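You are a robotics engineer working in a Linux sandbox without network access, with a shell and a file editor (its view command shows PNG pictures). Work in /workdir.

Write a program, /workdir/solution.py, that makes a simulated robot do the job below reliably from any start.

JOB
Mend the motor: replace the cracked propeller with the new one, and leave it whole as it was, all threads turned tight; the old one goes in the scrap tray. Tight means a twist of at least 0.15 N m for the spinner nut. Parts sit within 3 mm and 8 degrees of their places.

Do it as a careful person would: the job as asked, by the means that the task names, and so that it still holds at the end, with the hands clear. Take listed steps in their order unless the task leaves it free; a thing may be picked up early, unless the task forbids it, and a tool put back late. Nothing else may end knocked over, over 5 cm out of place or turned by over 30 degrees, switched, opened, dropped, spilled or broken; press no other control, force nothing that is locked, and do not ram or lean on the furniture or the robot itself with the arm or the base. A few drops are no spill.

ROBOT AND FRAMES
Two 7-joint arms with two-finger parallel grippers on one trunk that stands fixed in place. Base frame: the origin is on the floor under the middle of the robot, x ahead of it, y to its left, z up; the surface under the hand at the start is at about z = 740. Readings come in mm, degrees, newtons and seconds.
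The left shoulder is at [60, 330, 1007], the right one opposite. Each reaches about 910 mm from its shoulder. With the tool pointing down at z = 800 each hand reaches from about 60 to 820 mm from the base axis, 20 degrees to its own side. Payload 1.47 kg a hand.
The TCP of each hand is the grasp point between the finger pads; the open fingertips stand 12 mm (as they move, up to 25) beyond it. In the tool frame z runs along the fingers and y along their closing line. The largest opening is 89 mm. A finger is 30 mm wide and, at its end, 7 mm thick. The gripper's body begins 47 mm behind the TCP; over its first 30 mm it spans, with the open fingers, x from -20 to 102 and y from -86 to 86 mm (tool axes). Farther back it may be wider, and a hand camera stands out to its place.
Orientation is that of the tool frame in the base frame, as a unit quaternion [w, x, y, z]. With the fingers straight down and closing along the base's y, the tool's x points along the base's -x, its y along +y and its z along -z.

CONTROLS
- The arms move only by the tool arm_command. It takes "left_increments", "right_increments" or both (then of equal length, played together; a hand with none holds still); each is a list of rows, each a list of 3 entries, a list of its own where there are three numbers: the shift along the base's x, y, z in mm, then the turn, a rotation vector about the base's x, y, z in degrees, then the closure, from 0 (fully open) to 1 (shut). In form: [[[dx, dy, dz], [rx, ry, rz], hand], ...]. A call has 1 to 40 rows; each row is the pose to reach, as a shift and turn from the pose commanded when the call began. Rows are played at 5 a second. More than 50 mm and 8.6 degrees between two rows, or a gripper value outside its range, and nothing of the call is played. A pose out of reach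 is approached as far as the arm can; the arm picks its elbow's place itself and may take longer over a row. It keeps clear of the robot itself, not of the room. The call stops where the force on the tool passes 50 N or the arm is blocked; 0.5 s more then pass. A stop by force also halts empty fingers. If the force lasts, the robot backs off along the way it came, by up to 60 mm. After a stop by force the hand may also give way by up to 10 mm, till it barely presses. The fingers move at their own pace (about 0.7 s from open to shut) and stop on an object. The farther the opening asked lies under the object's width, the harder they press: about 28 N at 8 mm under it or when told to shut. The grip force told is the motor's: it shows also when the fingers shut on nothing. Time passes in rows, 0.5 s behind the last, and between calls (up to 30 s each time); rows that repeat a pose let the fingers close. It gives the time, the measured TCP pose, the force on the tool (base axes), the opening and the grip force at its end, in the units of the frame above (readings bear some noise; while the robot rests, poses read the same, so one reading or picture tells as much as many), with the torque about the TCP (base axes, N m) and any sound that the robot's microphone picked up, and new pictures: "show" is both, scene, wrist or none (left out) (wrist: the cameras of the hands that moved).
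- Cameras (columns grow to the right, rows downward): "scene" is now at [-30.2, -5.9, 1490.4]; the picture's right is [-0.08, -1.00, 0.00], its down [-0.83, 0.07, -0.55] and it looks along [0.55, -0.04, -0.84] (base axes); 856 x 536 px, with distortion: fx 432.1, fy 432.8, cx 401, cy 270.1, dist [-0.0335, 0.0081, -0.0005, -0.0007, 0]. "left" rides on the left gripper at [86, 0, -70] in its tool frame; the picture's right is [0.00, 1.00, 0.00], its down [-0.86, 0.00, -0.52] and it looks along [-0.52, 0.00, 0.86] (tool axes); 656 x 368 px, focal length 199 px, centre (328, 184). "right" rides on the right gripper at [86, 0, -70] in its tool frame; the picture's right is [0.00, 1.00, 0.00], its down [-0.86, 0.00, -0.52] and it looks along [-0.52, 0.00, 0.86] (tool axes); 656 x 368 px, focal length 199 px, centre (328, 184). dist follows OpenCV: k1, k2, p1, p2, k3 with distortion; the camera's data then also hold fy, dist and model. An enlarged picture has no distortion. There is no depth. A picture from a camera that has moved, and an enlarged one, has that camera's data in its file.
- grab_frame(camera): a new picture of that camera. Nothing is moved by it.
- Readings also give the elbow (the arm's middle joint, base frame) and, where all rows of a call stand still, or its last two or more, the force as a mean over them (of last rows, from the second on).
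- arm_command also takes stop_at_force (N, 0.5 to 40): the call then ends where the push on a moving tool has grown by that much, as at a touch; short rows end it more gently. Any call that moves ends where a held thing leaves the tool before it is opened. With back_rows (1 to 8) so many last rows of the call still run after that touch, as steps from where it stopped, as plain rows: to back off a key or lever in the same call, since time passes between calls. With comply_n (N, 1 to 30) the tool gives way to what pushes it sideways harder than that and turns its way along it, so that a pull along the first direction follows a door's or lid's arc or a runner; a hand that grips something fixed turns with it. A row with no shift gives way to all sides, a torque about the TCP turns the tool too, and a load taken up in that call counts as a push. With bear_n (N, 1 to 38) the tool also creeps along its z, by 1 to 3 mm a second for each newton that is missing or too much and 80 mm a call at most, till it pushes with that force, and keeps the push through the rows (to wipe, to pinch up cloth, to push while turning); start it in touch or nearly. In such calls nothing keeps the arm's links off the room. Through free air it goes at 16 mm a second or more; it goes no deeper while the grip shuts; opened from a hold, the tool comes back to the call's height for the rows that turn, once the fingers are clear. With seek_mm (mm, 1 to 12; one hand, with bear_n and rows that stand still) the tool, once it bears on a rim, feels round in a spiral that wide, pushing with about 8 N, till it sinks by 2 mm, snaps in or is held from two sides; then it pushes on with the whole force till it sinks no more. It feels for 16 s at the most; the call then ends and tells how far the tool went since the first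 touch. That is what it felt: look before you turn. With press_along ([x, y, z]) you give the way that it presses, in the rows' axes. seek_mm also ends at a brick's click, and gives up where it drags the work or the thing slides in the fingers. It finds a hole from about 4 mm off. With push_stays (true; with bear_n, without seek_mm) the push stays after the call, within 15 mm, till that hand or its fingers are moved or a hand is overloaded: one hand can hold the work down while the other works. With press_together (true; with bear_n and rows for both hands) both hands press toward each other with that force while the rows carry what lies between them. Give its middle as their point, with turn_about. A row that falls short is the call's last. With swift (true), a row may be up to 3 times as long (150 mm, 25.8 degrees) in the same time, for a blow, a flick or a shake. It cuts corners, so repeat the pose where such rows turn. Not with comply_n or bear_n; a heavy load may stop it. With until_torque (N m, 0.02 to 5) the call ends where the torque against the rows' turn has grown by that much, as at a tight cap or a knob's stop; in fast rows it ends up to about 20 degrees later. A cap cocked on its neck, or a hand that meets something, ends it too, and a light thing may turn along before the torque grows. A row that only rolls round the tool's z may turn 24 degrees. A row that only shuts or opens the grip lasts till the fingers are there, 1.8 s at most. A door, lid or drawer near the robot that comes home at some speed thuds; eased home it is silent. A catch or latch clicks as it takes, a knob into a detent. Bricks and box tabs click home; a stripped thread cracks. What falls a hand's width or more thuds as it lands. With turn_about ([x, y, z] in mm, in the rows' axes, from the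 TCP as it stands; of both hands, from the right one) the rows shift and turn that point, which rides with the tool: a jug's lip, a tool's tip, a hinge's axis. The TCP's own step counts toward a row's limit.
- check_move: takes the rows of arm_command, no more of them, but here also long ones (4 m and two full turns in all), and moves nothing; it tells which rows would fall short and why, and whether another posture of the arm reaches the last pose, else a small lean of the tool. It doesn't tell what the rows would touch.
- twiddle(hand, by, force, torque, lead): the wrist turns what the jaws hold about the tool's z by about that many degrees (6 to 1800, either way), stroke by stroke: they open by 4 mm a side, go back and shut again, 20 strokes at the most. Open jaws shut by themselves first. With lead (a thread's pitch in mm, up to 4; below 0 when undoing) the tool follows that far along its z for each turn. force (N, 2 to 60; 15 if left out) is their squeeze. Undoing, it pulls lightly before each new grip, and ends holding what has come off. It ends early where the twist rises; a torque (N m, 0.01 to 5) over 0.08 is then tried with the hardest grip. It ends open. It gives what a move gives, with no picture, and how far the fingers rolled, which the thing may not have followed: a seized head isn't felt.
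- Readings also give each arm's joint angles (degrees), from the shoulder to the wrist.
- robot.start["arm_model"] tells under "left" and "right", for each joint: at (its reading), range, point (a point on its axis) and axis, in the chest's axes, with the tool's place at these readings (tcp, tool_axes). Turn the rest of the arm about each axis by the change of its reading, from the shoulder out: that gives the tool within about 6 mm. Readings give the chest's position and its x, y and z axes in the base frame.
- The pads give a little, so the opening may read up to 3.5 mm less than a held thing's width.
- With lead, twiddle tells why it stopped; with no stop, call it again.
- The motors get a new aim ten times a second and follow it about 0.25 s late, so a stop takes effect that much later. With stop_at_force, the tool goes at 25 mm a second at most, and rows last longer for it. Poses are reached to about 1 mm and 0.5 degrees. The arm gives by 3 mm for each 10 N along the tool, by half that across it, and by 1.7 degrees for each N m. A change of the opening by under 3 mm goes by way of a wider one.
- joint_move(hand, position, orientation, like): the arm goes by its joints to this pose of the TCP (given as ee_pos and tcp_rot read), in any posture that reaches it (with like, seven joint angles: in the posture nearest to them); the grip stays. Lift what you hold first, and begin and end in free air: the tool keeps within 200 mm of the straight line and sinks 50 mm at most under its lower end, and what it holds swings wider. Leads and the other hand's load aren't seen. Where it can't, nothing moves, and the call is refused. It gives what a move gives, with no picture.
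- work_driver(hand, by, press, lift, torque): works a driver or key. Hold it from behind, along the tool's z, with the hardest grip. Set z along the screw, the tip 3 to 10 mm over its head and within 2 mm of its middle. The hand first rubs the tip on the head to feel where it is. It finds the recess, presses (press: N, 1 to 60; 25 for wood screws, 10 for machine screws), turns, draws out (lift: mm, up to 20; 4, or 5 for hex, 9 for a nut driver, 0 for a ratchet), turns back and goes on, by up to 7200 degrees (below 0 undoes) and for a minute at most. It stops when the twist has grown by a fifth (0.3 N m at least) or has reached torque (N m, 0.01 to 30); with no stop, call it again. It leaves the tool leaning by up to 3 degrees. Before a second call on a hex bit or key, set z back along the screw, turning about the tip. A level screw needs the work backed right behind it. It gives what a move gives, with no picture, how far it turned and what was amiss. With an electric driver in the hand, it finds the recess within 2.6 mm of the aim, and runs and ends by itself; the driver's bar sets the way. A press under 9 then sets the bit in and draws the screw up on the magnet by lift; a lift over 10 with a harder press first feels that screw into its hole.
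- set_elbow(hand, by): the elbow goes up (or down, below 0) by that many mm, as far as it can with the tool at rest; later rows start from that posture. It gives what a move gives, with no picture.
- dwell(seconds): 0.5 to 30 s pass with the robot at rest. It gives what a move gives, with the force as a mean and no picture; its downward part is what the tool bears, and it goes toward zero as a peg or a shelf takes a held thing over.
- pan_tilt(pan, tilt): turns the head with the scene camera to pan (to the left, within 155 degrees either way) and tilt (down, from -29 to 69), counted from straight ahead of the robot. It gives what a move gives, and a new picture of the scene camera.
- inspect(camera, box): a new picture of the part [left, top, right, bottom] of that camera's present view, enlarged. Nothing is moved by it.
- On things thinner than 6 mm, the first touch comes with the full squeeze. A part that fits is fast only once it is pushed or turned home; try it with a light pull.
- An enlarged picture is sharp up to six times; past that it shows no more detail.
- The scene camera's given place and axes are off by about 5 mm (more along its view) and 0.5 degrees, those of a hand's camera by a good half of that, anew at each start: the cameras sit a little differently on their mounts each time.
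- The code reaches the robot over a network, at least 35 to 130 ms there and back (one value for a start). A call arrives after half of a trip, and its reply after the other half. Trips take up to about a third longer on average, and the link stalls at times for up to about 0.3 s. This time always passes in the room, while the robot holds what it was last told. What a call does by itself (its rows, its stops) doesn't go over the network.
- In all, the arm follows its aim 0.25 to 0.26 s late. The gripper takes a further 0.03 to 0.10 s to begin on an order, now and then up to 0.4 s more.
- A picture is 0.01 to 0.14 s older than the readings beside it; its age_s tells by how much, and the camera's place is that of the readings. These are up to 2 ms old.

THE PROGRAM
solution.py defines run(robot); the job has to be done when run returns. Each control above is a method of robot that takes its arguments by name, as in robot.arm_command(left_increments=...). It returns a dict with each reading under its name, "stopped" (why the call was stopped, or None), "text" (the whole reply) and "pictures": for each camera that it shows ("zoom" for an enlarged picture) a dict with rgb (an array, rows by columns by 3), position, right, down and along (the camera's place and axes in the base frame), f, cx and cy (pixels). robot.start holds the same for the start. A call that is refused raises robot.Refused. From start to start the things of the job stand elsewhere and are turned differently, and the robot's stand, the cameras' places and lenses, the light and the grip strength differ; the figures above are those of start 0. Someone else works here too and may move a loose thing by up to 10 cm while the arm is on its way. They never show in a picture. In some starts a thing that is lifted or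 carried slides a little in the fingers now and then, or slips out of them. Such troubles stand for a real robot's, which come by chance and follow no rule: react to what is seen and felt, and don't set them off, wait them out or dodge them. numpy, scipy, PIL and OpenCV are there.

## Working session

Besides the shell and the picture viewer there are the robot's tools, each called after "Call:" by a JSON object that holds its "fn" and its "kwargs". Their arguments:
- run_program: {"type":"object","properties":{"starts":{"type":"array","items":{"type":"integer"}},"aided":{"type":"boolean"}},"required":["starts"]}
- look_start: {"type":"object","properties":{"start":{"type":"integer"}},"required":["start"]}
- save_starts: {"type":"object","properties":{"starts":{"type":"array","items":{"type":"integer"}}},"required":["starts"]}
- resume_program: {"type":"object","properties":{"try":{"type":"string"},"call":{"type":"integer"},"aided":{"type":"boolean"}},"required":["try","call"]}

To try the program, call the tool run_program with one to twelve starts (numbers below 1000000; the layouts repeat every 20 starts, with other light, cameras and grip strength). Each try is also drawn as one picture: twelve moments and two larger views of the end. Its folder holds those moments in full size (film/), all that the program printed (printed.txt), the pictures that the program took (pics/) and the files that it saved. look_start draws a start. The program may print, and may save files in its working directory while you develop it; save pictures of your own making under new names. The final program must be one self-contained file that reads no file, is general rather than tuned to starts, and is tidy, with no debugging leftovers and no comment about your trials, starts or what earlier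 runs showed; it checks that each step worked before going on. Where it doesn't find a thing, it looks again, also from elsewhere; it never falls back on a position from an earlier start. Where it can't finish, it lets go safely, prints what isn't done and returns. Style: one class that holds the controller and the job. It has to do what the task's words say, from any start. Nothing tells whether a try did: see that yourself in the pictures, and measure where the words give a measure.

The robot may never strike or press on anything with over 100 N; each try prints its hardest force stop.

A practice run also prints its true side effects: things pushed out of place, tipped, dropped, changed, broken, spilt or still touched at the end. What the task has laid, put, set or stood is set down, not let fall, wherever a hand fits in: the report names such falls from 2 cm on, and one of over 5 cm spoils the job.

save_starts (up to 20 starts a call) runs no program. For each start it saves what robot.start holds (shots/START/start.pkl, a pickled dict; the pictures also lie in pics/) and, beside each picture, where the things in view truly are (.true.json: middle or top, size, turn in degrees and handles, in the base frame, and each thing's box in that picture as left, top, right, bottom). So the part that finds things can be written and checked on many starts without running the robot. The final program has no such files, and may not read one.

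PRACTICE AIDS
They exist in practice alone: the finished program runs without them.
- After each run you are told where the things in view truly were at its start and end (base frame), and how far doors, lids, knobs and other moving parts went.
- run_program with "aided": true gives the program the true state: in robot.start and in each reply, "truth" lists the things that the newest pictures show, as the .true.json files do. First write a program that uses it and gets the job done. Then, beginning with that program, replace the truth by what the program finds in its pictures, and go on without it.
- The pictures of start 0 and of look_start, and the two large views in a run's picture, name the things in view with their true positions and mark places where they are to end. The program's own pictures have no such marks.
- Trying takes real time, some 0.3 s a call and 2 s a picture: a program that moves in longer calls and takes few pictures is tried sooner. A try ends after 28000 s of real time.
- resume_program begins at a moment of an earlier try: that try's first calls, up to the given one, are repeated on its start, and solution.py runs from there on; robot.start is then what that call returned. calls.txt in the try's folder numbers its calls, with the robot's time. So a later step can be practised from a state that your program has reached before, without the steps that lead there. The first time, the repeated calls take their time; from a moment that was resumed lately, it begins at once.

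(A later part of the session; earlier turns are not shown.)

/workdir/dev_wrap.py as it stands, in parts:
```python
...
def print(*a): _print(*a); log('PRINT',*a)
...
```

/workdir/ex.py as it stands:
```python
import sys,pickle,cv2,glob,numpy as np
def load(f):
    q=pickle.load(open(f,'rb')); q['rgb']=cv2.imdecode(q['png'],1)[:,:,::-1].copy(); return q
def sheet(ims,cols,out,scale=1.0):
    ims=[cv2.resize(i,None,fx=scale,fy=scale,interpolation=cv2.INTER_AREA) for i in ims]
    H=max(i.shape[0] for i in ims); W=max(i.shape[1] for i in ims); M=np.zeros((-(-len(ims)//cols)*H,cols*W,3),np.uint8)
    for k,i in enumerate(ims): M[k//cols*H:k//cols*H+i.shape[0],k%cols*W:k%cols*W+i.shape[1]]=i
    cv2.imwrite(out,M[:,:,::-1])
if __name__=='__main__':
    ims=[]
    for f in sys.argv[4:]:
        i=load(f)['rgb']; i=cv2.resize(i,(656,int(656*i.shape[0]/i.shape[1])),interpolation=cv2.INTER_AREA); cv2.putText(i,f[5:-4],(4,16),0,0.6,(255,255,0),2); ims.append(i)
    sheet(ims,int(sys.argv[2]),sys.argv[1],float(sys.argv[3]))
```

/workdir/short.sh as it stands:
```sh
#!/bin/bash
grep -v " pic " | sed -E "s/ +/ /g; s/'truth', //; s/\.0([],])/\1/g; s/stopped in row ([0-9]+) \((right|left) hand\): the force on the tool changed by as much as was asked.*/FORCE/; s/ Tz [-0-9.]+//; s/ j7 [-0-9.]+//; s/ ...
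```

Call:
{"fn": "run_program", "kwargs": {"starts": [265,266,270,272,276,277,278,279,280,281], "aided": true}}

```text
start 265: the program ran to its end; ended at 724 s after 252 calls; force stops 0; side effects: none; picture: runs/029_start265/film.png
truly, at the start (base frame, mm): new propeller middle [368.0, 100.0, 746.0], turned 1.0 degrees; spinner nut middle [465.0, -20.0, 822.0], turned -90.0 degrees; cracked propeller middle [465.0, -20.0, 800.0], turned -90.0 degrees; scrap top [435.0, -195.0, 744.0], turned -90.0 degrees; scrap tray middle [435.0, -195.0, 752.0], turned -90.0 degrees; plywood rib middle [480.0, -359.0, 763.0], turned -90.0 degrees; servo wheel middle [435.0, 350.0, 745.0], turned -90.0 degrees; plywood rib middle [480.0, -385.0, 763.0], turned -90.0 degrees; gear cover middle [520.0, 335.0, 751.0], turned -90.0 degrees; end rib middle [480.0, -411.0, 763.0], turned -90.0 degrees
truly, at the end (base frame, mm): new propeller middle [465.0, -20.0, 800.0], turned -92.0 degrees; spinner nut middle [465.0, -20.0, 822.0], turned -35.0 degrees; cracked propeller middle [444.0, -192.0, 750.0], turned -179.0 degrees; scrap top [435.0, -195.0, 744.0], turned -90.0 degrees; plywood rib middle [480.0, -541.0, 763.0], turned -90.0 degrees; end rib middle [480.0, -515.0, 763.0], turned -90.0 degrees; plywood rib middle [480.0, -489.0, 763.0], turned -90.0 degrees; plywood rib middle [480.0, -463.0, 763.0], turned -90.0 degrees; plywood rib middle [480.0, -437.0, 763.0], turned -90.0 degrees; end rib middle [480.0, -411.0, 763.0], turned -90.0 degrees; plywood rib middle [480.0, -385.0, 763.0], turned -90.0 degrees; plywood rib middle [480.0, -359.0, 763.0], turned -90.0 degrees; servo wheel middle [435.0, 350.0, 745.0], turned -90.0 degrees
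Setback: the nut slipped out of the fingers
Setback: the cracked propeller slipped out of the fingers
Setback: the new propeller slipped out of the fingers
The motor is mended.

start 266: the program ran to its end; ended at 753 s after 271 calls; force stops 0; side effects: none; picture: runs/029_start266/film.png
truly, at the start (base frame, mm): new propeller middle [565.0, 208.0, 746.0], turned 146.0 degrees; spinner nut middle [515.0, 30.0, 822.0], turned -90.0 degrees; cracked propeller middle [515.0, 30.0, 800.0], turned -90.0 degrees; scrap top [485.0, -145.0, 744.0], turned -90.0 degrees; scrap tray middle [485.0, -145.0, 752.0], turned -90.0 degrees; plywood rib middle [530.0, -309.0, 763.0], turned -90.0 degrees; plywood rib middle [530.0, -335.0, 763.0], turned -90.0 degrees; servo wheel middle [485.0, 400.0, 745.0], turned -90.0 degrees; end rib middle [530.0, -361.0, 763.0], turned -90.0 degrees; gear cover middle [570.0, 385.0, 751.0], turned -90.0 degrees; plywood rib middle [530.0, -387.0, 763.0], turned -90.0 degrees; plywood rib middle [530.0, -413.0, 763.0], turned -90.0 degrees; plywood rib middle [530.0, -439.0, 763.0], turned -90.0 degrees; end rib middle [530.0, -465.0, 763.0], turned -90.0 degrees; plywood rib middle [530.0, -491.0, 763.0], turned -90.0 degrees
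truly, at the end (base frame, mm): new propeller middle [515.0, 30.0, 800.0], turned 90.0 degrees; spinner nut middle [515.0, 30.0, 822.0], turned -92.0 degrees; cracked propeller middle [493.0, -146.0, 750.0], turned -178.0 degrees; scrap top [485.0, -146.0, 744.0], turned -90.0 degrees; plywood rib middle [530.0, -491.0, 763.0], turned -90.0 degrees; end rib middle [530.0, -465.0, 763.0], turned -90.0 degrees; plywood rib middle [530.0, -439.0, 763.0], turned -90.0 degrees; plywood rib middle [530.0, -413.0, 763.0], turned -90.0 degrees; servo wheel middle [485.0, 400.0, 745.0], turned -90.0 degrees; plywood rib middle [530.0, -387.0, 763.0], turned -90.0 degrees
Setback: the cracked propeller slipped out of the fingers
Setback: the cracked propeller slipped out of the fingers
Setback: the nut slipped out of the fingers
The motor is mended.

start 270: the program ran to its end; ended at 955 s after 398 calls; force stops 0; side effects: none; picture: runs/029_start270/film.png
truly, at the start (base frame, mm): new propeller middle [323.0, 150.0, 746.0], turned -149.0 degrees; spinner nut middle [415.0, -20.0, 822.0], turned -90.0 degrees; cracked propeller middle [415.0, -20.0, 800.0], turned -90.0 degrees; scrap top [385.0, -195.0, 744.0], turned -90.0 degrees; scrap tray middle [385.0, -195.0, 752.0], turned -90.0 degrees; servo wheel middle [385.0, 350.0, 745.0], turned -90.0 degrees; gear cover middle [470.0, 335.0, 751.0], turned -90.0 degrees; plywood rib middle [430.0, -359.0, 763.0], turned -90.0 degrees; plywood rib middle [430.0, -385.0, 763.0], turned -90.0 degrees; end rib middle [430.0, -411.0, 763.0], turned -90.0 degrees; plywood rib middle [430.0, -437.0, 763.0], turned -90.0 degrees; plywood rib middle [430.0, -463.0, 763.0], turned -90.0 degrees
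truly, at the end (base frame, mm): new propeller middle [415.0, -20.0, 800.0], turned -91.0 degrees; spinner nut middle [415.0, -20.0, 822.0], turned -119.0 degrees; cracked propeller middle [393.0, -194.0, 750.0], turned -174.0 degrees; scrap top [389.0, -196.0, 744.0], turned -90.0 degrees; plywood rib middle [430.0, -541.0, 763.0], turned -90.0 degrees; end rib middle [430.0, -515.0, 763.0], turned -90.0 degrees; plywood rib middle [430.0, -489.0, 763.0], turned -90.0 degrees; plywood rib middle [430.0, -463.0, 763.0], turned -90.0 degrees; plywood rib middle [430.0, -437.0, 763.0], turned -90.0 degrees; end rib middle [430.0, -411.0, 763.0], turned -90.0 degrees; plywood rib middle [430.0, -385.0, 763.0], turned -90.0 degrees; plywood rib middle [430.0, -359.0, 763.0], turned -90.0 degrees; servo wheel middle [385.0, 350.0, 745.0], turned -90.0 degrees; leaflet middle [664.0, 470.0, 873.0], turned -90.0 degrees
Setback: the cracked propeller slipped out of the fingers
Setback: the new propeller slipped out of the fingers
Setback: the new propeller slipped out of the fingers
Setback: the new propeller could not be picked up
Setback: the nut slipped out of the fingers
The motor is mended.

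start 272: the program ran to its end; ended at 1021 s after 477 calls; force stops 2, the hardest at 50 N; side effects: none; picture: runs/029_start272/film.png
truly, at the start (base frame, mm): new propeller middle [390.0, 128.0, 746.0], turned -174.0 degrees; spinner nut middle [415.0, -70.0, 822.0], turned -90.0 degrees; cracked propeller middle [415.0, -70.0, 800.0], turned -90.0 degrees; scrap top [385.0, -245.0, 744.0], turned -90.0 degrees; scrap tray middle [385.0, -245.0, 752.0], turned -90.0 degrees; plywood rib middle [430.0, -409.0, 763.0], turned -90.0 degrees; plywood rib middle [430.0, -435.0, 763.0], turned -90.0 degrees; end rib middle [430.0, -461.0, 763.0], turned -90.0 degrees; gear cover middle [470.0, 285.0, 751.0], turned -90.0 degrees; servo wheel middle [385.0, 300.0, 745.0], turned -90.0 degrees; plywood rib middle [430.0, -487.0, 763.0], turned -90.0 degrees; plywood rib middle [430.0, -513.0, 763.0], turned -90.0 degrees; plywood rib middle [430.0, -539.0, 763.0], turned -90.0 degrees
truly, at the end (base frame, mm): new propeller middle [468.0, 29.0, 751.0], turned -176.0 degrees; spinner nut middle [314.0, -70.0, 755.0], turned -160.0 degrees; cracked propeller middle [390.0, -242.0, 750.0], turned 179.0 degrees; scrap top [388.0, -244.0, 744.0], turned -90.0 degrees; plywood rib middle [430.0, -591.0, 763.0], turned -90.0 degrees; end rib middle [430.0, -565.0, 763.0], turned -90.0 degrees; plywood rib middle [430.0, -539.0, 763.0], turned -90.0 degrees; plywood rib middle [430.0, -513.0, 763.0], turned -90.0 degrees; plywood rib middle [430.0, -487.0, 763.0], turned -90.0 degrees; end rib middle [430.0, -461.0, 763.0], turned -90.0 degrees; plywood rib middle [430.0, -435.0, 763.0], turned -90.0 degrees; plywood rib middle [430.0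, -409.0, 763.0], turned -90.0 degrees
Setback: the cracked propeller slipped out of the fingers
Setback: the cracked propeller slipped out of the fingers
Setback: the new propeller slipped out of the fingers
Setback: not found: new propeller
Setback: not found: new propeller
Setback: not found: new propeller
Setback: not found: new propeller
Setback: not found: new propeller
Setback: not found: new propeller
Setback: not found: new propeller
Not done: fitting the new propeller; screwing the nut on tight

start 276: the program ran to its end; ended at 803 s after 314 calls; force stops 0; side effects: none; picture: runs/029_start276/film.png
truly, at the start (base frame, mm): new propeller middle [304.0, 197.0, 746.0], turned -161.0 degrees; spinner nut middle [415.0, 30.0, 822.0], turned -90.0 degrees; cracked propeller middle [415.0, 30.0, 800.0], turned -90.0 degrees; scrap top [323.0, 17.0, 744.0], turned 177.0 degrees; leaflet middle [576.0, -15.0, 873.0], turned -90.0 degrees; gear cover middle [470.0, 385.0, 751.0], turned -90.0 degrees; servo wheel middle [385.0, 400.0, 745.0], turned -90.0 degrees; plywood rib middle [430.0, -309.0, 763.0], turned -90.0 degrees; plywood rib middle [430.0, -335.0, 763.0], turned -90.0 degrees; end rib middle [430.0, -361.0, 763.0], turned -90.0 degrees; scrap tray middle [323.0, 17.0, 752.0], turned 177.0 degrees; plywood rib middle [430.0, -387.0, 763.0], turned -90.0 degrees; plywood rib middle [430.0, -413.0, 763.0], turned -90.0 degrees; leaflet middle [663.0, 520.0, 873.0], turned -90.0 degrees; plywood rib middle [430.0, -439.0, 763.0], turned -90.0 degrees; end rib middle [430.0, -465.0, 763.0], turned -90.0 degrees
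truly, at the end (base frame, mm): new propeller middle [415.0, 30.0, 800.0], turned -89.0 degrees; spinner nut middle [415.0, 30.0, 822.0], turned -146.0 degrees; cracked propeller middle [302.0, 11.0, 750.0], turned -85.0 degrees; scrap top [299.0, 10.0, 744.0], turned -173.0 degrees; plywood rib middle [430.0, -491.0, 763.0], turned -90.0 degrees; end rib middle [430.0, -465.0, 763.0], turned -90.0 degrees; plywood rib middle [430.0, -439.0, 763.0], turned -90.0 degrees; plywood rib middle [430.0, -413.0, 763.0], turned -90.0 degrees; plywood rib middle [430.0, -387.0, 763.0], turned -90.0 degrees; servo wheel middle [385.0, 400.0, 745.0], turned -90.0 degrees; end rib middle [430.0, -361.0, 763.0], turned -90.0 degrees; gear cover middle [470.0, 385.0, 751.0], turned -90.0 degrees; plywood rib middle [430.0, -335.0, 763.0], turned -90.0 degrees; leaflet middle [663.0, 520.0, 873.0], turned -90.0 degrees; plywood rib middle [430.0, -309.0, 763.0], turned -90.0 degrees
Setback: the new propeller slipped out of the fingers
Setback: the new propeller sits askew in the fingers
While letting go: the new propeller slipped out of the fingers
The motor is mended.

start 277: the program ran to its end; ended at 593 s after 175 calls; force stops 0; side effects: none; picture: runs/029_start277/film.png
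truly, at the start (base frame, mm): new propeller middle [396.0, 44.0, 746.0], turned 86.0 degrees; spinner nut middle [515.0, -20.0, 822.0], turned -90.0 degrees; cracked propeller middle [515.0, -20.0, 800.0], turned -90.0 degrees; scrap top [485.0, -195.0, 744.0], turned -90.0 degrees; servo wheel middle [485.0, 350.0, 745.0], turned -90.0 degrees; plywood rib middle [530.0, -359.0, 763.0], turned -90.0 degrees; scrap tray middle [485.0, -195.0, 752.0], turned -90.0 degrees; plywood rib middle [530.0, -385.0, 763.0], turned -90.0 degrees; gear cover middle [570.0, 335.0, 751.0], turned -90.0 degrees; end rib middle [530.0, -411.0, 763.0], turned -90.0 degrees; plywood rib middle [530.0, -437.0, 763.0], turned -90.0 degrees; plywood rib middle [530.0, -463.0, 763.0], turned -90.0 degrees; plywood rib middle [530.0, -489.0, 763.0], turned -90.0 degrees; end rib middle [530.0, -515.0, 763.0], turned -90.0 degrees; plywood rib middle [530.0, -541.0, 763.0], turned -90.0 degrees
truly, at the end (base frame, mm): new propeller middle [515.0, -19.0, 800.0], turned 90.0 degrees; spinner nut middle [515.0, -20.0, 822.0], turned -126.0 degrees; cracked propeller middle [485.0, -191.0, 750.0], turned -178.0 degrees; scrap top [485.0, -195.0, 744.0], turned -90.0 degrees; plywood rib middle [530.0, -541.0, 763.0], turned -90.0 degrees; end rib middle [530.0, -515.0, 763.0], turned -90.0 degrees; plywood rib middle [530.0, -489.0, 763.0], turned -90.0 degrees; plywood rib middle [530.0, -463.0, 763.0], turned -90.0 degrees; plywood rib middle [530.0, -437.0, 763.0], turned -90.0 degrees; end rib middle [530.0, -411.0, 763.0], turned -90.0 degrees; plywood rib middle [530.0, -385.0, 763.0], turned -90.0 degrees
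Setback: the new propeller slipped out of the fingers
The motor is mended.

start 278: the program ran to its end; ended at 571 s after 164 calls; force stops 0; side effects: none; picture: runs/029_start278/film.png
truly, at the start (base frame, mm): new propeller middle [447.0, 199.0, 746.0], turned -10.0 degrees; spinner nut middle [415.0, -20.0, 822.0], turned -90.0 degrees; cracked propeller middle [415.0, -20.0, 800.0], turned -90.0 degrees; scrap top [385.0, -195.0, 744.0], turned -90.0 degrees; scrap tray middle [385.0, -195.0, 752.0], turned -90.0 degrees; gear cover middle [470.0, 335.0, 751.0], turned -90.0 degrees; servo wheel middle [385.0, 350.0, 745.0], turned -90.0 degrees; plywood rib middle [430.0, -359.0, 763.0], turned -90.0 degrees; plywood rib middle [430.0, -385.0, 763.0], turned -90.0 degrees; leaflet middle [674.0, -96.0, 873.0], turned -101.0 degrees; end rib middle [430.0, -411.0, 763.0], turned -90.0 degrees; plywood rib middle [430.0, -437.0, 763.0], turned -90.0 degrees; plywood rib middle [430.0, -463.0, 763.0], turned -90.0 degrees; plywood rib middle [430.0, -489.0, 763.0], turned -90.0 degrees; leaflet middle [664.0, 470.0, 873.0], turned -90.0 degrees; end rib middle [430.0, -515.0, 763.0], turned -90.0 degrees
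truly, at the end (base frame, mm): new propeller middle [416.0, -20.0, 800.0], turned -91.0 degrees; spinner nut middle [415.0, -20.0, 822.0], turned -90.0 degrees; cracked propeller middle [386.0, -195.0, 750.0], turned 173.0 degrees; scrap top [385.0, -195.0, 744.0], turned -90.0 degrees; plywood rib middle [430.0, -541.0, 763.0], turned -90.0 degrees; end rib middle [430.0, -515.0, 763.0], turned -90.0 degrees; plywood rib middle [430.0, -489.0, 763.0], turned -90.0 degrees; plywood rib middle [430.0, -463.0, 763.0], turned -90.0 degrees; plywood rib middle [430.0, -437.0, 763.0], turned -90.0 degrees; end rib middle [430.0, -411.0, 763.0], turned -90.0 degrees; plywood rib middle [430.0, -385.0, 763.0], turned -90.0 degrees; plywood rib middle [430.0, -359.0, 763.0], turned -90.0 degrees; servo wheel middle [385.0, 350.0, 745.0], turned -90.0 degrees; leaflet middle [664.0, 470.0, 873.0], turned -90.0 degrees
The motor is mended.

start 279: the program ran to its end; ended at 652 s after 207 calls; force stops 0; side effects: none; picture: runs/029_start279/film.png
truly, at the start (base frame, mm): new propeller middle [456.0, 158.0, 746.0], turned -143.0 degrees; spinner nut middle [565.0, 30.0, 822.0], turned -90.0 degrees; cracked propeller middle [565.0, 30.0, 800.0], turned -90.0 degrees; scrap top [535.0, -145.0, 744.0], turned -90.0 degrees; servo wheel middle [535.0, 400.0, 745.0], turned -90.0 degrees; gear cover middle [620.0, 385.0, 751.0], turned -90.0 degrees; scrap tray middle [535.0, -145.0, 752.0], turned -90.0 degrees; plywood rib middle [580.0, -309.0, 763.0], turned -90.0 degrees
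truly, at the end (base frame, mm): new propeller middle [565.0, 29.0, 800.0], turned -90.0 degrees; spinner nut middle [565.0, 30.0, 822.0], turned -110.0 degrees; cracked propeller middle [538.0, -142.0, 750.0], turned 179.0 degrees; scrap top [535.0, -145.0, 744.0], turned -90.0 degrees; plywood rib middle [580.0, -491.0, 763.0], turned -90.0 degrees; end rib middle [580.0, -465.0, 763.0], turned -90.0 degrees; plywood rib middle [580.0, -439.0, 763.0], turned -90.0 degrees
Setback: the cracked propeller slipped out of the fingers
Setback: the new propeller slipped out of the fingers
The motor is mended.

start 280: the program ran to its end; ended at 759 s after 270 calls; force stops 0; side effects: none; picture: runs/029_start280/film.png
truly, at the start (base frame, mm): new propeller middle [425.0, 166.0, 746.0], turned 122.0 degrees; spinner nut middle [465.0, -20.0, 822.0], turned -90.0 degrees; cracked propeller middle [465.0, -20.0, 800.0], turned -90.0 degrees; scrap top [435.0, -195.0, 744.0], turned -90.0 degrees; scrap tray middle [435.0, -195.0, 752.0], turned -90.0 degrees; plywood rib middle [480.0, -359.0, 763.0], turned -90.0 degrees; plywood rib middle [480.0, -385.0, 763.0], turned -90.0 degrees; end rib middle [480.0, -411.0, 763.0], turned -90.0 degrees; gear cover middle [520.0, 335.0, 751.0], turned -90.0 degrees; servo wheel middle [435.0, 350.0, 745.0], turned -90.0 degrees; plywood rib middle [480.0, -437.0, 763.0], turned -90.0 degrees; plywood rib middle [480.0, -463.0, 763.0], turned -90.0 degrees; plywood rib middle [480.0, -489.0, 763.0], turned -90.0 degrees; end rib middle [480.0, -515.0, 763.0], turned -90.0 degrees; plywood rib middle [480.0, -541.0, 763.0], turned -90.0 degrees; leaflet middle [771.0, -78.0, 873.0], turned -102.0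 degrees
truly, at the end (base frame, mm): new propeller middle [464.0, -20.0, 800.0], turned 90.0 degrees; spinner nut middle [465.0, -20.0, 822.0], turned -141.0 degrees; cracked propeller middle [439.0, -193.0, 750.0], turned -179.0 degrees; scrap top [436.0, -196.0, 744.0], turned -90.0 degrees; plywood rib middle [480.0, -541.0, 763.0], turned -90.0 degrees; end rib middle [480.0, -515.0, 763.0], turned -90.0 degrees; plywood rib middle [480.0, -489.0, 763.0], turned -90.0 degrees; plywood rib middle [480.0, -463.0, 763.0], turned -90.0 degrees; plywood rib middle [480.0, -437.0, 763.0], turned -90.0 degrees; end rib middle [480.0, -411.0, 763.0], turned -90.0 degrees; plywood rib middle [480.0, -385.0, 763.0], turned -90.0 degrees; plywood rib middle [480.0, -359.0, 763.0], turned -90.0 degrees; servo wheel middle [435.0, 350.0, 745.0], turned -90.0 degrees
Setback: the cracked propeller slipped out of the fingers
Setback: the cracked propeller slipped out of the fingers
Setback: the new propeller slipped out of the fingers
The motor is mended.

start 281: the program ran to its end; ended at 682 s after 234 calls; force stops 0; side effects: none; picture: runs/029_start281/film.png
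truly, at the start (base frame, mm): new propeller middle [476.0, 55.0, 746.0], turned 24.0 degrees; spinner nut middle [465.0, -70.0, 822.0], turned -90.0 degrees; cracked propeller middle [465.0, -70.0, 800.0], turned -90.0 degrees; scrap top [435.0, -245.0, 744.0], turned -90.0 degrees; plywood rib middle [480.0, -409.0, 763.0], turned -90.0 degrees; plywood rib middle [480.0, -435.0, 763.0], turned -90.0 degrees; end rib middle [480.0, -461.0, 763.0], turned -90.0 degrees; scrap tray middle [435.0, -245.0, 752.0], turned -90.0 degrees; plywood rib middle [480.0, -487.0, 763.0], turned -90.0 degrees; plywood rib middle [480.0, -513.0, 763.0], turned -90.0 degrees; plywood rib middle [480.0, -539.0, 763.0], turned -90.0 degrees; end rib middle [480.0, -565.0, 763.0], turned -90.0 degrees; leaflet middle [730.0, -180.0, 873.0], turned -76.0 degrees; plywood rib middle [480.0, -591.0, 763.0], turned -90.0 degrees; servo wheel middle [435.0, 300.0, 745.0], turned -90.0 degrees; gear cover middle [520.0, 285.0, 751.0], turned -90.0 degrees
truly, at the end (base frame, mm): new propeller middle [465.0, -69.0, 800.0], turned 90.0 degrees; spinner nut middle [465.0, -70.0, 822.0], turned -125.0 degrees; cracked propeller middle [437.0, -243.0, 750.0], turned 171.0 degrees; scrap top [435.0, -245.0, 744.0], turned -90.0 degrees; plywood rib middle [480.0, -591.0, 763.0], turned -90.0 degrees; end rib middle [480.0, -565.0, 763.0], turned -90.0 degrees; plywood rib middle [480.0, -539.0, 763.0], turned -90.0 degrees; plywood rib middle [480.0, -513.0, 763.0], turned -90.0 degrees; plywood rib middle [480.0, -487.0, 763.0], turned -90.0 degrees; end rib middle [480.0, -461.0, 763.0], turned -90.0 degrees; plywood rib middle [480.0, -435.0, 763.0], turned -90.0 degrees; plywood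 rib middle [480.0, -409.0, 763.0], turned -90.0 degrees
Setback: the cracked propeller slipped out of the fingers
Setback: the cracked propeller slipped out of the fingers
The motor is mended.
```

```bash
cd /workdir && echo == 272; grep -B5 "50 N" runs/029_start272/log.txt | ./short.sh 150 | head -16;  awk '/DROP new/{f=1} f' runs/029_start272/log.txt | grep -E "SEE|DROP" | ./short.sh 120 | head -9; for s in 270 276; do echo == $s; grep -E -B1 -A1 "'bear_n': 3" runs/029_start$s/log.txt | ./short.sh 100 | grep -v "^--" | head -30;  awk '/DROP new/{f=1} f' runs/029_start$s/log.txt | grep -E "SEE hub|DROP|PRINT|bear_n': 3" | ./short.sh 120 | head -32; done
```

```text
== 272
 SEE hub cracked propeller [ 410.8 -153.75 745.9 20. ] 0.65 ([411, -153, 746], -161, 180) ERR [-0.2 -0.8 -0.1] 1.0
#80 mv r 307.0 [ 411. -153.2 964.4] y-159.9 [-0.2 -0.2] F [0.2, 0.8, 0.2] o 0.0 19.9 
#81 mv r 308.7 [ 411.4 -153.4 863.5] y-159.8 [-0. -0.2] F [0.4, 0.2, -0.3] o 0.0 19.6 
#82 mv {sf: 3} r 315.7 [ 411.4 -152.9 776.1] y-159.8 [-0. -0.1] F [0.3, -0.2, 0.7] o 0.0 19.7 ["FORCE
#83 mv {'bear_n': 3} r 316.9 [ 418.2 -150.5 776.4] y-159.8 [-0. -0.2] F [0.8, 0.4, -0.2] o 0.0 18.8 ['stops so far: 1, the hardest at 50 N', 'stopped 
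#84 mv r 318.2 [ 418.9 -150.6 884. ] y-159.9 [0. 0.] F [-0.6, 0.4, -0.4] o 0.0 19.3 ['stops so far: 1, the hardest at 50 N']
#85 mv r 319.6 [ 411.6 -153.1 884.8] y-159.9 [-0. -0.1] F [-1, -0.8, 0.3] o 30.7 0.0 ['stops so far: 1, the hardest at 50 N']
 SEE match cracked propeller [ 407.8 -183.75 745.9 176. ] 0.38 ([419, -151, 746], -161, 180) ERR [-11.2 -32.8 -0.1] -23.0
 SEE hub cracked propeller None 0.11 ([419, -151, 746], -161, 180) 
#88 mv r 322.4 [ 411.3 -153.3 964.4] y-160.0 [0. 0.] F [1.1, -0.5, -0.9] o 30.7 0.0 ['stops so far: 1, the hardest at 50 N']
#89 mv r 325.4 [ 410.9 -153.9 965.6] y-70.0 [0.3 0. ] F [-0.7, 0.1, -0.8] o 88.7 0.1 ['stops so far: 1, the hardest at 50 N']
#90 mv r 326.8 [ 410.8 -153.8 965.6] y-70.3 [ 0.2 -0. ] F [-0.1, 0.5, -0.2] o 88.7 0.1 ['stops so far: 1, the hardest at 50 N']
 SEE match cracked propeller [ 416.8 -147.75 745.9 16. ] 0.51 ([419, -151, 746], -161, 180) ERR [-2.2 3.2 -0.1] -3.0
 SEE hub cracked propeller [ 418.8 -151. 745.9 16. ] 0.68 ([419, -151, 746], -161, 180) ERR [-0.2 0. -0.1] -3.0
#93 mv r 331.9 [ 418.8 -151.5 965.2] y-163.8 [-0.1 -0.1] F [0.6, 0.1, 0.7] o 30.8 0.1 ['stops so far: 1, the hardest at 50 N']
#94 mv r 333.6 [ 418.6 -150.9 885.5] y-163.9 [-0.1 -0.1] F [-0.3, 0.2, -0.5] o 30.4 0.0 ['stops so far: 1, the hardest at 50 N']
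DROP new propeller [405.4 6.7 864.4] axis [415. -70.]
 SEE match new propeller None 0.50 ([467, 36, 751], -177, 85) 
 SEE match new propeller None 0.50 ([467, 36, 751], -177, 85) 
 SEE match new propeller None 0.50 ([467, 36, 751], -177, 85) 
 SEE match new propeller [465.69 38.34 745.9 4. ] 0.54 ([467, 36, 751], -177, 85) ERR [-1.3 2.3 -5.1] 1.0
 SEE match new propeller None 0.50 ([467, 36, 751], -177, 85) 
 SEE match new propeller None 0.50 ([467, 36, 751], -177, 85) 
 SEE match new propeller [468.69 39.84 745.9 4. ] 0.62 ([467, 36, 751], -177, 85) ERR [ 1.7 3.8 -5.1] 1.0
 SEE match new propeller None 0.50 ([468, 29, 751], -176, 95) 
== 270
#96 mv {sf: 3} r 323.3 [ 389.5 -171.2 780.3] y-168.1 [-0.3 -0.2] F [-1.2, 0.3, 1.6] o 0.0 19.6 ["FOR
#97 mv {'bear_n': 3} r 324.9 [ 390.1 -193.6 780.3] y-168.1 [-0.3 0. ] F [-0.4, 1.3, 3] o 0.0 17.9 
#98 mv r 326.1 [ 387.6 -193.8 885.2] y-168.1 [-0.1 -0.2] F [0.7, -0.4, -0.3] o 0.0 19.2 
#214 mv {sf: 3} r 502.4 [394.2 20.2 784.6] y-103.6 [-0.2 -0.1] F [-0.5, -0.7, 1.1] o 0.1 17.6 ["FORC
#215 mv {'bear_n': 3} r 505.2 [367.5 63.5 782.3] y-103.6 [-0.1 -0.2] F [0.4, -0.5, -0.2] o 0.1 19.7 
#216 mv r 506.3 [365.4 65.3 884.5] y-103.6 [-0.2 -0. ] F [-0.4, -0.2, 0.6] o 0.1 19.9 
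#235 mv {sf: 3} r 534.3 [386.8 40.9 784.1] y-103.6 [0.3 0.4] F [0.5, 0.1, 1.6] o 0.2 20.0 ["FORCE
#236 mv {'bear_n': 3} r 536.9 [361.9 83.2 780.2] y-103.6 [0.3 0.4] F [0.2, -0.1, -0.6] o 0.2 19.5 
#237 mv r 538.0 [361. 82.4 884. ] y-103.6 [0.3 0.4] F [0.9, 0.1, -1] o 0.2 19.7 
#248 mv {sf: 3} r 557.4 [375.1 47.3 784.4] y-112.0 [ 0. -0.2] F [0.2, -0.3, 0] o 0.2 19.0 ["FORCE
#249 mv {'bear_n': 3} r 560.0 [367.8 95.4 775.2] y-112.2 [ 0. -0.2] F [0.5, 0.6, -0.4] o 0.2 19.3 
#250 mv r 561.3 [367.4 95. 884.9] y-112.2 [0. 0.] F [-0.2, -1.3, 0.2] o 0.2 19.8 
#273 mv {sf: 3} r 597.7 [379.2 67.3 776.3] y-140.3 [-0.1 0.1] F [-0.8, -0.5, 0.5] o 0.0 19.7 ["FORCE
#274 mv {'bear_n': 3} r 600.3 [371.5 115. 776.5] y-140.3 [0. 0.1] F [0.9, -1.7, 3.2] o 0.0 19.2 
#275 mv r 601.8 [370.8 115.8 884.3] y-140.2 [0.1 0.1] F [0.4, -1, -0.2] o 0.0 19.4 
DROP new propeller [355.2 88.3 864.6] axis [415. -20.]
PRINT Setback: the new propeller slipped out of the fingers
 SEE hub new propeller [357.45 82.8 745.8 56. ] 0.65 ([358, 83, 746], -126, 0) ERR [-0.6 -0.2 -0.2] 2.0
 SEE hub new propeller [357.7 83.05 745.8 56. ] 0.68 ([358, 83, 746], -126, 0) ERR [-0.3 0. -0.2] 2.0
DROP new propeller [388.8 23.7 863. ] axis [415. -20.]
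PRINT Setback: the new propeller slipped out of the fingers
 SEE hub new propeller [393.11 19.86 755.8 76. ] 0.66 ([393, 19, 754], -104, 1) ERR [0.1 0.9 1.8] 0.0
 SEE hub new propeller [390.66 12. 745.8 76. ] 0.69 ([393, 19, 754], -104, 1) ERR [-2.3 -7. -8.2] 0.0
 SEE hub new propeller [393.13 20.04 755.8 76. ] 0.64 ([393, 19, 754], -104, 1) ERR [0.1 1. 1.8] 0.0
 SEE hub new propeller [393.13 20.29 755.8 76. ] 0.71 ([393, 19, 754], -104, 1) ERR [0.1 1.3 1.8] 0.0
#215 mv {'bear_n': 3} r 505.2 [367.5 63.5 782.3] y-103.6 [-0.1 -0.2] F [0.4, -0.5, -0.2] o 0.1 19.7 
 SEE hub new propeller [386.27 40.47 755.8 76. ] 0.67 ([386, 39, 754], -104, 0) ERR [0.3 1.5 1.8] 0.0
 SEE hub new propeller [386.52 40.72 755.8 76. ] 0.72 ([386, 39, 754], -104, 0) ERR [0.5 1.7 1.8] 0.0
#236 mv {'bear_n': 3} r 536.9 [361.9 83.2 780.2] y-103.6 [0.3 0.4] F [0.2, -0.1, -0.6] o 0.2 19.5 
 SEE hub new propeller None 0.35 ([377, 50, 751], -112, 46) 
#249 mv {'bear_n': 3} r 560.0 [367.8 95.4 775.2] y-112.2 [ 0. -0.2] F [0.5, 0.6, -0.4] o 0.2 19.3 
 SEE hub new propeller [380.02 66.22 745.8 40. ] 0.65 ([380, 67, 746], -141, 0) ERR [ 0. -0.8 -0.2] 1.0
 SEE hub new propeller [380.02 66.72 745.8 40. ] 0.63 ([380, 67, 746], -141, 0) ERR [ 0. -0.3 -0.2] 1.0
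#274 mv {'bear_n': 3} r 600.3 [371.5 115. 776.5] y-140.3 [0. 0.1] F [0.9, -1.7, 3.2] o 0.0 19.2 
PRINT Setback: the new propeller could not be picked up
 SEE hub new propeller [376.02 103.97 745.8 40. ] 0.64 ([376, 104, 746], -141, 0) ERR [ 0. -0. -0.2] 1.0
 SEE hub new propeller [376.02 103.97 745.8 40. ] 0.66 ([376, 104, 746], -141, 0) ERR [ 0. -0. -0.2] 1.0
PRINT Setback: the nut slipped out of the fingers
PRINT The motor is mended.
== 276
#125 mv {sf: 3} l 372.9 [396.5 76.4 791.1] y247.8 [ 0.3 -0. ] F [0.8, -0.5, 1.1] o 0.2 18.3 ["FORCE
#126 mv {'bear_n': 3} l 375.5 [346.8 76.2 791.7] y247.8 [ 0.3 -0. ] F [0.4, -1, -0.2] o 0.2 18.0 
#127 mv l 376.6 [345.2 77.8 885.2] y247.8 [ 0.3 -0.1] F [-0.7, 0.2, -0.5] o 0.2 18.1 
#169 mv {sf: 3} l 433.9 [375.5 80.3 790.1] y244.0 [-0.1 0.1] F [0.4, -0.1, 0.1] o 0.2 16.4 ["FORCE
#170 mv {'bear_n': 3} l 436.7 [350. 124.3 780.5] y244.0 [-0.1 0.1] F [0.5, -1.1, 0.4] o 0.2 16.4 
#171 mv l 437.9 [349.7 123.3 885.7] y244.1 [0.1 0.1] F [0.8, 0.3, 0.3] o 0.2 17.3 
#225 mv {sf: 3} l 517.9 [384.3 183.1 776.8] y96.2 [0. 0.] F [0.4, 0.9, 0.4] o 0.2 17.8 ["FORCE
#226 mv {'bear_n': 3} l 520.5 [360.6 226.2 776.2] y96.2 [-0.1 0.1] F [-0.3, -0.7, 2.8] o 0.2 15.9 
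#227 mv l 521.8 [360.7 226.8 885.3] y96.2 [-0.2 0.1] F [0, 0.3, 0.3] o 0.2 17.5 
DROP new propeller [377.4 86.3 864.7] axis [415. 30.]
PRINT Setback: the new propeller slipped out of the fingers
 SEE hub new propeller [396.9 76.8 746. 68. ] 0.49 ([395, 84, 758], -113, 33) ERR [ 1.9 -7.2 -12. ] 1.0
 SEE hub new propeller [396.4 75.8 746. 68. ] 0.45 ([396, 84, 758], -113, 34) ERR [ 0.4 -8.2 -12. ] 1.0
 SEE hub new propeller [397.15 76.55 746. 68. ] 0.51 ([396, 84, 758], -113, 34) ERR [ 1.1 -7.5 -12. ] 1.0
 SEE hub new propeller [396.65 75.8 746. 68. ] 0.44 ([396, 84, 758], -113, 35) ERR [ 0.6 -8.2 -12. ] 1.0
#126 mv {'bear_n': 3} l 375.5 [346.8 76.2 791.7] y247.8 [ 0.3 -0. ] F [0.4, -1, -0.2] o 0.2 18.0 
 SEE hub new propeller [372.85 81.69 756. 64. ] 0.59 ([370, 83, 758], -117, 27) ERR [ 2.9 -1.3 -2. ] 1.0
 SEE hub new propeller [372.35 81.19 756. 64. ] 0.49 ([370, 83, 758], -117, 27) ERR [ 2.4 -1.8 -2. ] 1.0
 SEE hub new propeller [374.99 81. 756. 64. ] 0.53 ([374, 82, 758], -114, 21) ERR [ 1. -1. -2.] -2.0
 SEE hub new propeller [375.24 80.5 756. 64. ] 0.50 ([374, 82, 758], -114, 21) ERR [ 1.2 -1.5 -2. ] -2.0
#170 mv {'bear_n': 3} l 436.7 [350. 124.3 780.5] y244.0 [-0.1 0.1] F [0.5, -1.1, 0.4] o 0.2 16.4 
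 SEE hub new propeller [376.83 86.36 756. 68. ] 0.59 ([375, 86, 756], -109, 12) ERR [1.8 0.4 0. ] -3.0
 SEE hub new propeller [376.33 86.36 756. 68. ] 0.69 ([375, 86, 756], -109, 12) ERR [1.3 0.4 0. ] -3.0
PRINT Setback: the new propeller sits askew in the fingers
DROP new propeller [374.2 177. 862.3] axis [415. 30.]
PRINT While letting go: the new propeller slipped out of the fingers
 SEE hub new propeller [385.2 182.5 746. 96. ] 0.69 ([385, 182, 746], -84, 2) ERR [0.2 0.5 0. ] 0.0
 SEE hub new propeller [384.95 182.5 746. 96. ] 0.67 ([385, 182, 746], -84, 2) ERR [-0.1 0.5 0. ] 0.0
 SEE hub new propeller [384.95 182.5 746. 96. ] 0.70 ([385, 182, 746], -84, 2) ERR [-0.1 0.5 0. ] 0.0
 SEE hub new propeller [384.95 182.75 746. 96. ] 0.65 ([385, 182, 746], -84, 2) ERR [-0.1 0.8 0. ] 0.0
#226 mv {'bear_n': 3} l 520.5 [360.6 226.2 776.2] y96.2 [-0.1 0.1] F [-0.3, -0.7, 2.8] o 0.2 15.9 
 SEE hub new propeller [367.45 218. 746. 96. ] 0.71 ([367, 218, 746], -84, 0) ERR [0.4 0. 0. ] 0.0
 SEE hub new propeller [367.45 218. 746. 96. ] 0.64 ([367, 218, 746], -84, 0) ERR [0.4 0. 0. ] 0.0
PRINT The motor is mended.
```

```bash
cd /workdir && grep -E "^#83 " runs/029_start272/log.txt | cut -c1-700; grep -E "stops so far: 2" runs/029_start272/log.txt | head -1 | cut -c1-700;  grep -B3 -m1 -E "stops so far: 2" runs/029_start272/log.txt | ./short.sh 130; awk '/DROP cracked/{f=1} f' runs/029_start272/log.txt | ./short.sh 130 | sed -n '12,32p'
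```

```text
#83 mv {'bear_n': 3} r 316.9 [ 418.2 -150.5  776.4] y-159.8 [-0.  -0.2] F [0.8, 0.4, -0.2] Tz 0.0 o 0.0 18.8 j7 24.7 ['stops so far: 1, the hardest at 50 N', 'stopped in row 3 (right hand): the force on the tool passed its limit at 50 N (the readings are from after the stop); the commanded pose is now the measured one']
#105 mv {'bear_n': 3} r 353.7 [ 443.1 -150.7  776.2] y-159.6 [0. 0.] F [-0.2, 0.0, 0.7] Tz 0.02 o 0.0 21.9 j7 25.6 ['stops so far: 2, the hardest at 50 N', 'stopped in row 7 (right hand): the force on the tool passed its limit at 50 N (the readings are from after the stop); the commanded pose is now the measured one']
#102 mv r 343.1 [ 419.1 -151.4 964.5] y-159.8 [0. 0.1] F [0.3, -0.1, 0.5] o 0.0 21.3 ['stops so far: 1, the hardest at 50 N']
#103 mv r 344.9 [ 419. -151.1 864.3] y-159.6 [0. 0.1] F [0, 0, -0.5] o 0.0 21.1 ['stops so far: 1, the hardest at 50 N']
#104 mv {sf: 3} r 351.9 [ 419.6 -151.3 776.4] y-159.6 [0. 0.] F [0, -0.3, 0] o 0.0 22.1 ['stops so far: 1, the hardest at 50 N', "
#105 mv {'bear_n': 3} r 353.7 [ 443.1 -150.7 776.2] y-159.6 [0. 0.] F [-0.2, 0, 0.7] o 0.0 21.9 ['stops so far: 2, the hardest at 
#67 mv r 286.1 [ 403.6 -141.4 883.3] y-126.4 [0.1 0.1] F [-0.6, -0.1, 0.2] o 31.0 0.1 
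 SEE match cracked propeller [ 412.3 -152. 745.9 20. ] 0.48 ([411, -153, 746], -161, 180) ERR [ 1.3 1. -0.1] 1.0
 SEE hub cracked propeller [ 411.55 -153.25 745.9 20. ] 0.62 ([411, -153, 746], -161, 180) ERR [ 0.6 -0.2 -0.1] 1.0
#70 mv r 289.6 [ 403.6 -141.5 964.7] y-126.4 [0.1 0.2] F [1, -0.5, 0.6] o 31.0 0.0 
#71 mv r 291.2 [ 412.6 -153.8 965.1] y-160.0 [-0.1 0. ] F [1, 0, -0.1] o 31.0 0.0 
#72 mv r 293.0 [ 411.5 -153.7 885.1] y-160.1 [-0.1 0. ] F [0.5, 0.3, 0.4] o 31.0 0.2 
 SEE match cracked propeller [ 390.55 -159.25 745.9 24. ] 0.39 ([411, -153, 746], -161, 180) ERR [-20.4 -6.2 -0.1] 5.0
 SEE hub cracked propeller None 0.23 ([411, -153, 746], -161, 180) 
#75 mv r 296.3 [ 411.8 -153.9 965.5] y-160.0 [-0.1 0.1] F [-0.2, -0.7, -0.5] o 31.0 0.1 
#76 mv r 300.1 [ 412.1 -153.9 965.2] y-34.9 [ 0.2 -0.2] F [0.4, 0.1, -0.2] o 88.6 0.0 
#77 mv r 301.4 [ 412.2 -153.8 965.2] y-35.2 [ 0.1 -0.2] F [-0.2, -1, 0.9] o 88.6 0.1 
 SEE match cracked propeller [ 410.05 -153.25 745.9 20. ] 0.50 ([411, -153, 746], -161, 180) ERR [-0.9 -0.2 -0.1] 1.0
 SEE hub cracked propeller [ 410.8 -153.75 745.9 20. ] 0.65 ([411, -153, 746], -161, 180) ERR [-0.2 -0.8 -0.1] 1.0
#80 mv r 307.0 [ 411. -153.2 964.4] y-159.9 [-0.2 -0.2] F [0.2, 0.8, 0.2] o 0.0 19.9 
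#81 mv r 308.7 [ 411.4 -153.4 863.5] y-159.8 [-0. -0.2] F [0.4, 0.2, -0.3] o 0.0 19.6 
#82 mv {sf: 3} r 315.7 [ 411.4 -152.9 776.1] y-159.8 [-0. -0.1] F [0.3, -0.2, 0.7] o 0.0 19.7 ["FORCE
#83 mv {'bear_n': 3} r 316.9 [ 418.2 -150.5 776.4] y-159.8 [-0. -0.2] F [0.8, 0.4, -0.2] o 0.0 18.8 ['stops so far: 1, the hardest
#84 mv r 318.2 [ 418.9 -150.6 884. ] y-159.9 [0. 0.] F [-0.6, 0.4, -0.4] o 0.0 19.3 ['stops so far: 1, the hardest at 50 N']
#85 mv r 319.6 [ 411.6 -153.1 884.8] y-159.9 [-0. -0.1] F [-1, -0.8, 0.3] o 30.7 0.0 ['stops so far: 1, the hardest at 50 N']
 SEE match cracked propeller [ 407.8 -183.75 745.9 176. ] 0.38 ([419, -151, 746], -161, 180) ERR [-11.2 -32.8 -0.1] -23.0
 SEE hub cracked propeller None 0.11 ([419, -151, 746], -161, 180) 
```

```bash
cd /workdir && awk '/^#105 /{f=1} f' runs/029_start272/log.txt | grep -E "SEE| pic " | ./short.sh 130 | head -5; awk '/^#84 /{f=1} f' runs/029_start272/log.txt | grep -m1 " pic "; awk '/^#105 /{f=1} f' runs/029_start272/log.txt | grep -m2 " pic "; awk '/^#76 /{f=1} f' runs/029_start272/log.txt | grep -m2 " pic "
```

```text
 SEE match cracked propeller [ 438.3 -152.5 745.9 20. ] 0.45 ([440, -150, 746], -162, 180) ERR [-1.7 -2.5 -0.1] 2.0
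 SEE hub cracked propeller [ 440.05 -150.5 745.9 20. ] 0.66 ([440, -150, 746], -162, 180) ERR [ 0.1 -0.5 -0.1] 2.0
 SEE match cracked propeller [ 438.55 -152. 745.9 20. ] 0.43 ([440, -150, 746], -162, 180) ERR [-1.4 -2. -0.1] 2.0
 SEE hub cracked propeller [ 440.05 -150.75 745.9 20. ] 0.71 ([440, -150, 746], -162, 180) ERR [ 0.1 -0.8 -0.1] 2.0
 SEE hub cracked propeller [ 439.8 -150.75 745.9 20. ] 0.70 ([440, -150, 746], -162, 180) ERR [-0.2 -0.8 -0.1] 2.0
  pic 17 right (368, 656) 199.0
  pic 25 right (368, 656) 199.0
  pic 26 right (368, 656) 950.8
  pic 15 right (368, 656) 199.0
  pic 16 right (368, 656) 1200.2
```

```bash
cd /workdir && python3 ex.py tmp/a.png 2 1 runs/029_start272/d017* runs/029_start272/d025*
```

```text
(no output)
```

View /workdir/tmp/a.png

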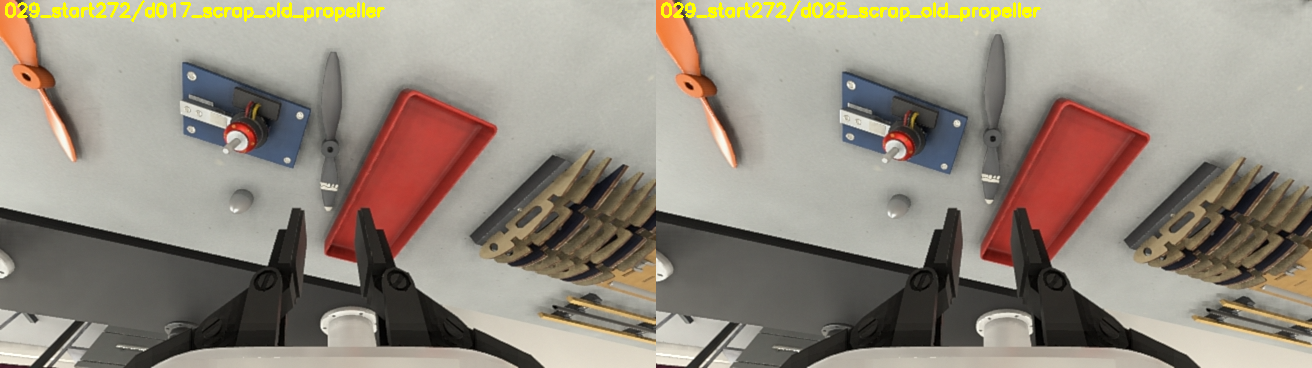

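```bash
cd /workdir && cat > solution.py <<'EOF'
import numpy as np
def run(robot):
    def mv(rows,**k):
        r=robot.arm_command(right_increments=[[list(map(float,p)),[0,0,0],1.0] for p in rows],show='none',**k)
        t=robot.grab_frame(camera='right').get('truth') or []
        c=[o['centre'] for o in t if o['name']=='cracked propeller']
        print(k,r['right_ee_pos'],r['right_wrist_force'],(r['stopped'] or '')[:70],c); return r
    d=np.array([.94,.34,0])
    for sgn in (1,-1,1,-1):
        mv([[0,0,0]]*2,bear_n=3)
        mv([sgn*d*k for k in range(3,40,3)],stop_at_force=12)
    for sgn in (1,-1,1,-1):
        mv([sgn*d*k for k in range(2,40,2)],bear_n=2)
    for sgn in (1,-1,1,-1):
        mv([sgn*d*k for k in range(5,41,5)],bear_n=3)
EOF
```

```text
(no output)
```

Call:
{"fn": "resume_program", "kwargs": {"try": "029_start272", "call": 82, "aided": true}}

```text
start 272: the program ran to its end; ended at 356 s after 32 calls; force stops 1, the hardest at 50 N; side effects: th old was dropped, not set down; picture: runs/030_start272/film.png
truly, at the start (base frame, mm): new propeller middle [390.0, 128.0, 746.0], turned -174.0 degrees; spinner nut middle [415.0, -70.0, 822.0], turned -90.0 degrees; cracked propeller middle [415.0, -70.0, 800.0], turned -90.0 degrees; scrap top [385.0, -245.0, 744.0], turned -90.0 degrees; scrap tray middle [385.0, -245.0, 752.0], turned -90.0 degrees; plywood rib middle [430.0, -409.0, 763.0], turned -90.0 degrees; plywood rib middle [430.0, -435.0, 763.0], turned -90.0 degrees; end rib middle [430.0, -461.0, 763.0], turned -90.0 degrees; gear cover middle [470.0, 285.0, 751.0], turned -90.0 degrees; servo wheel middle [385.0, 300.0, 745.0], turned -90.0 degrees; plywood rib middle [430.0, -487.0, 763.0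], turned -90.0 degrees; plywood rib middle [430.0, -513.0, 763.0], turned -90.0 degrees; plywood rib middle [430.0, -539.0, 763.0], turned -90.0 degrees
truly, at the end (base frame, mm): new propeller middle [390.0, 128.0, 746.0], turned -174.0 degrees; spinner nut middle [315.0, -71.0, 755.0], turned -169.0 degrees; cracked propeller middle [395.0, -131.0, 761.0], turned -133.0 degrees; scrap top [385.0, -245.0, 744.0], turned -90.0 degrees; scrap tray middle [385.0, -245.0, 752.0], turned -90.0 degrees; plywood rib middle [430.0, -409.0, 763.0], turned -90.0 degrees; plywood rib middle [430.0, -435.0, 763.0], turned -90.0 degrees; end rib middle [430.0, -461.0, 763.0], turned -90.0 degrees; leaflet middle [715.0, -135.0, 873.0], turned -88.0 degrees; plywood rib middle [430.0, -487.0, 763.0], turned -90.0 degrees; plywood rib middle [430.0, -513.0, 763.0], turned -90.0 degrees; plywood rib middle [430.0, -539.0, 763.0], turned -90.0 degrees; end rib middle [430.0, -565.0, 763.0], turned -90.0 degrees; plywood rib middle [430.0, -591.0, 763.0], turned -90.0 degrees
{'bear_n': 3} [411.2, -153.8, 782.3] [0.0, -1.2, 3.7]  [[398.0, -137.0, 763.0]]
{'stop_at_force': 12} [447.5, -140.8, 780.8] [-0.5, 0.5, -0.7]  [[399.0, -133.0, 761.0]]
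{'bear_n': 3} [447.3, -140.8, 778.9] [0.4, -0.5, 0.5]  [[399.0, -133.0, 761.0]]
{'stop_at_force': 12} [411.0, -154.2, 778.3] [0.1, 0.1, 0.6]  [[399.0, -133.0, 761.0]]
{'bear_n': 3} [411.0, -154.1, 775.9] [-0.1, -0.2, 0.5]  [[399.0, -133.0, 761.0]]
{'stop_at_force': 12} [447.7, -140.6, 775.6] [-0.7, 0.2, 0.0]  [[399.0, -133.0, 761.0]]
{'bear_n': 3} [447.6, -140.9, 772.9] [-0.4, -0.9, 0.1]  [[399.0, -133.0, 761.0]]
{'stop_at_force': 12} [411.4, -154.2, 773.1] [-0.2, -0.3, 1.1]  [[399.0, -133.0, 761.0]]
{'bear_n': 2} [446.9, -141.1, 764.5] [-0.1, -0.5, -0.1]  [[399.0, -133.0, 761.0]]
{'bear_n': 2} [412.2, -153.9, 764.4] [1.7, 0.8, 3.5]  [[399.0, -133.0, 761.0]]
{'bear_n': 2} [447.1, -140.9, 764.4] [0.2, -1.0, 0.8]  [[399.0, -133.0, 761.0]]
{'bear_n': 2} [412.2, -153.6, 764.3] [2.0, 0.3, 2.9]  [[399.0, -133.0, 761.0]]
{'bear_n': 3} [435.5, -146.0, 764.4] [0.3, -0.7, 1.2] stopped in row 7 (right hand): the force on the tool passed its limit  [[399.0, -133.0, 761.0]]
{'bear_n': 3} [398.8, -159.3, 764.4] [2.6, 1.3, 3.5]  [[395.0, -131.0, 761.0]]
{'bear_n': 3} [435.9, -145.6, 764.6] [-0.4, -0.3, 1.0]  [[395.0, -131.0, 761.0]]
{'bear_n': 3} [398.7, -159.7, 764.3] [1.4, -0.1, 3.9]  [[395.0, -131.0, 761.0]]
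```

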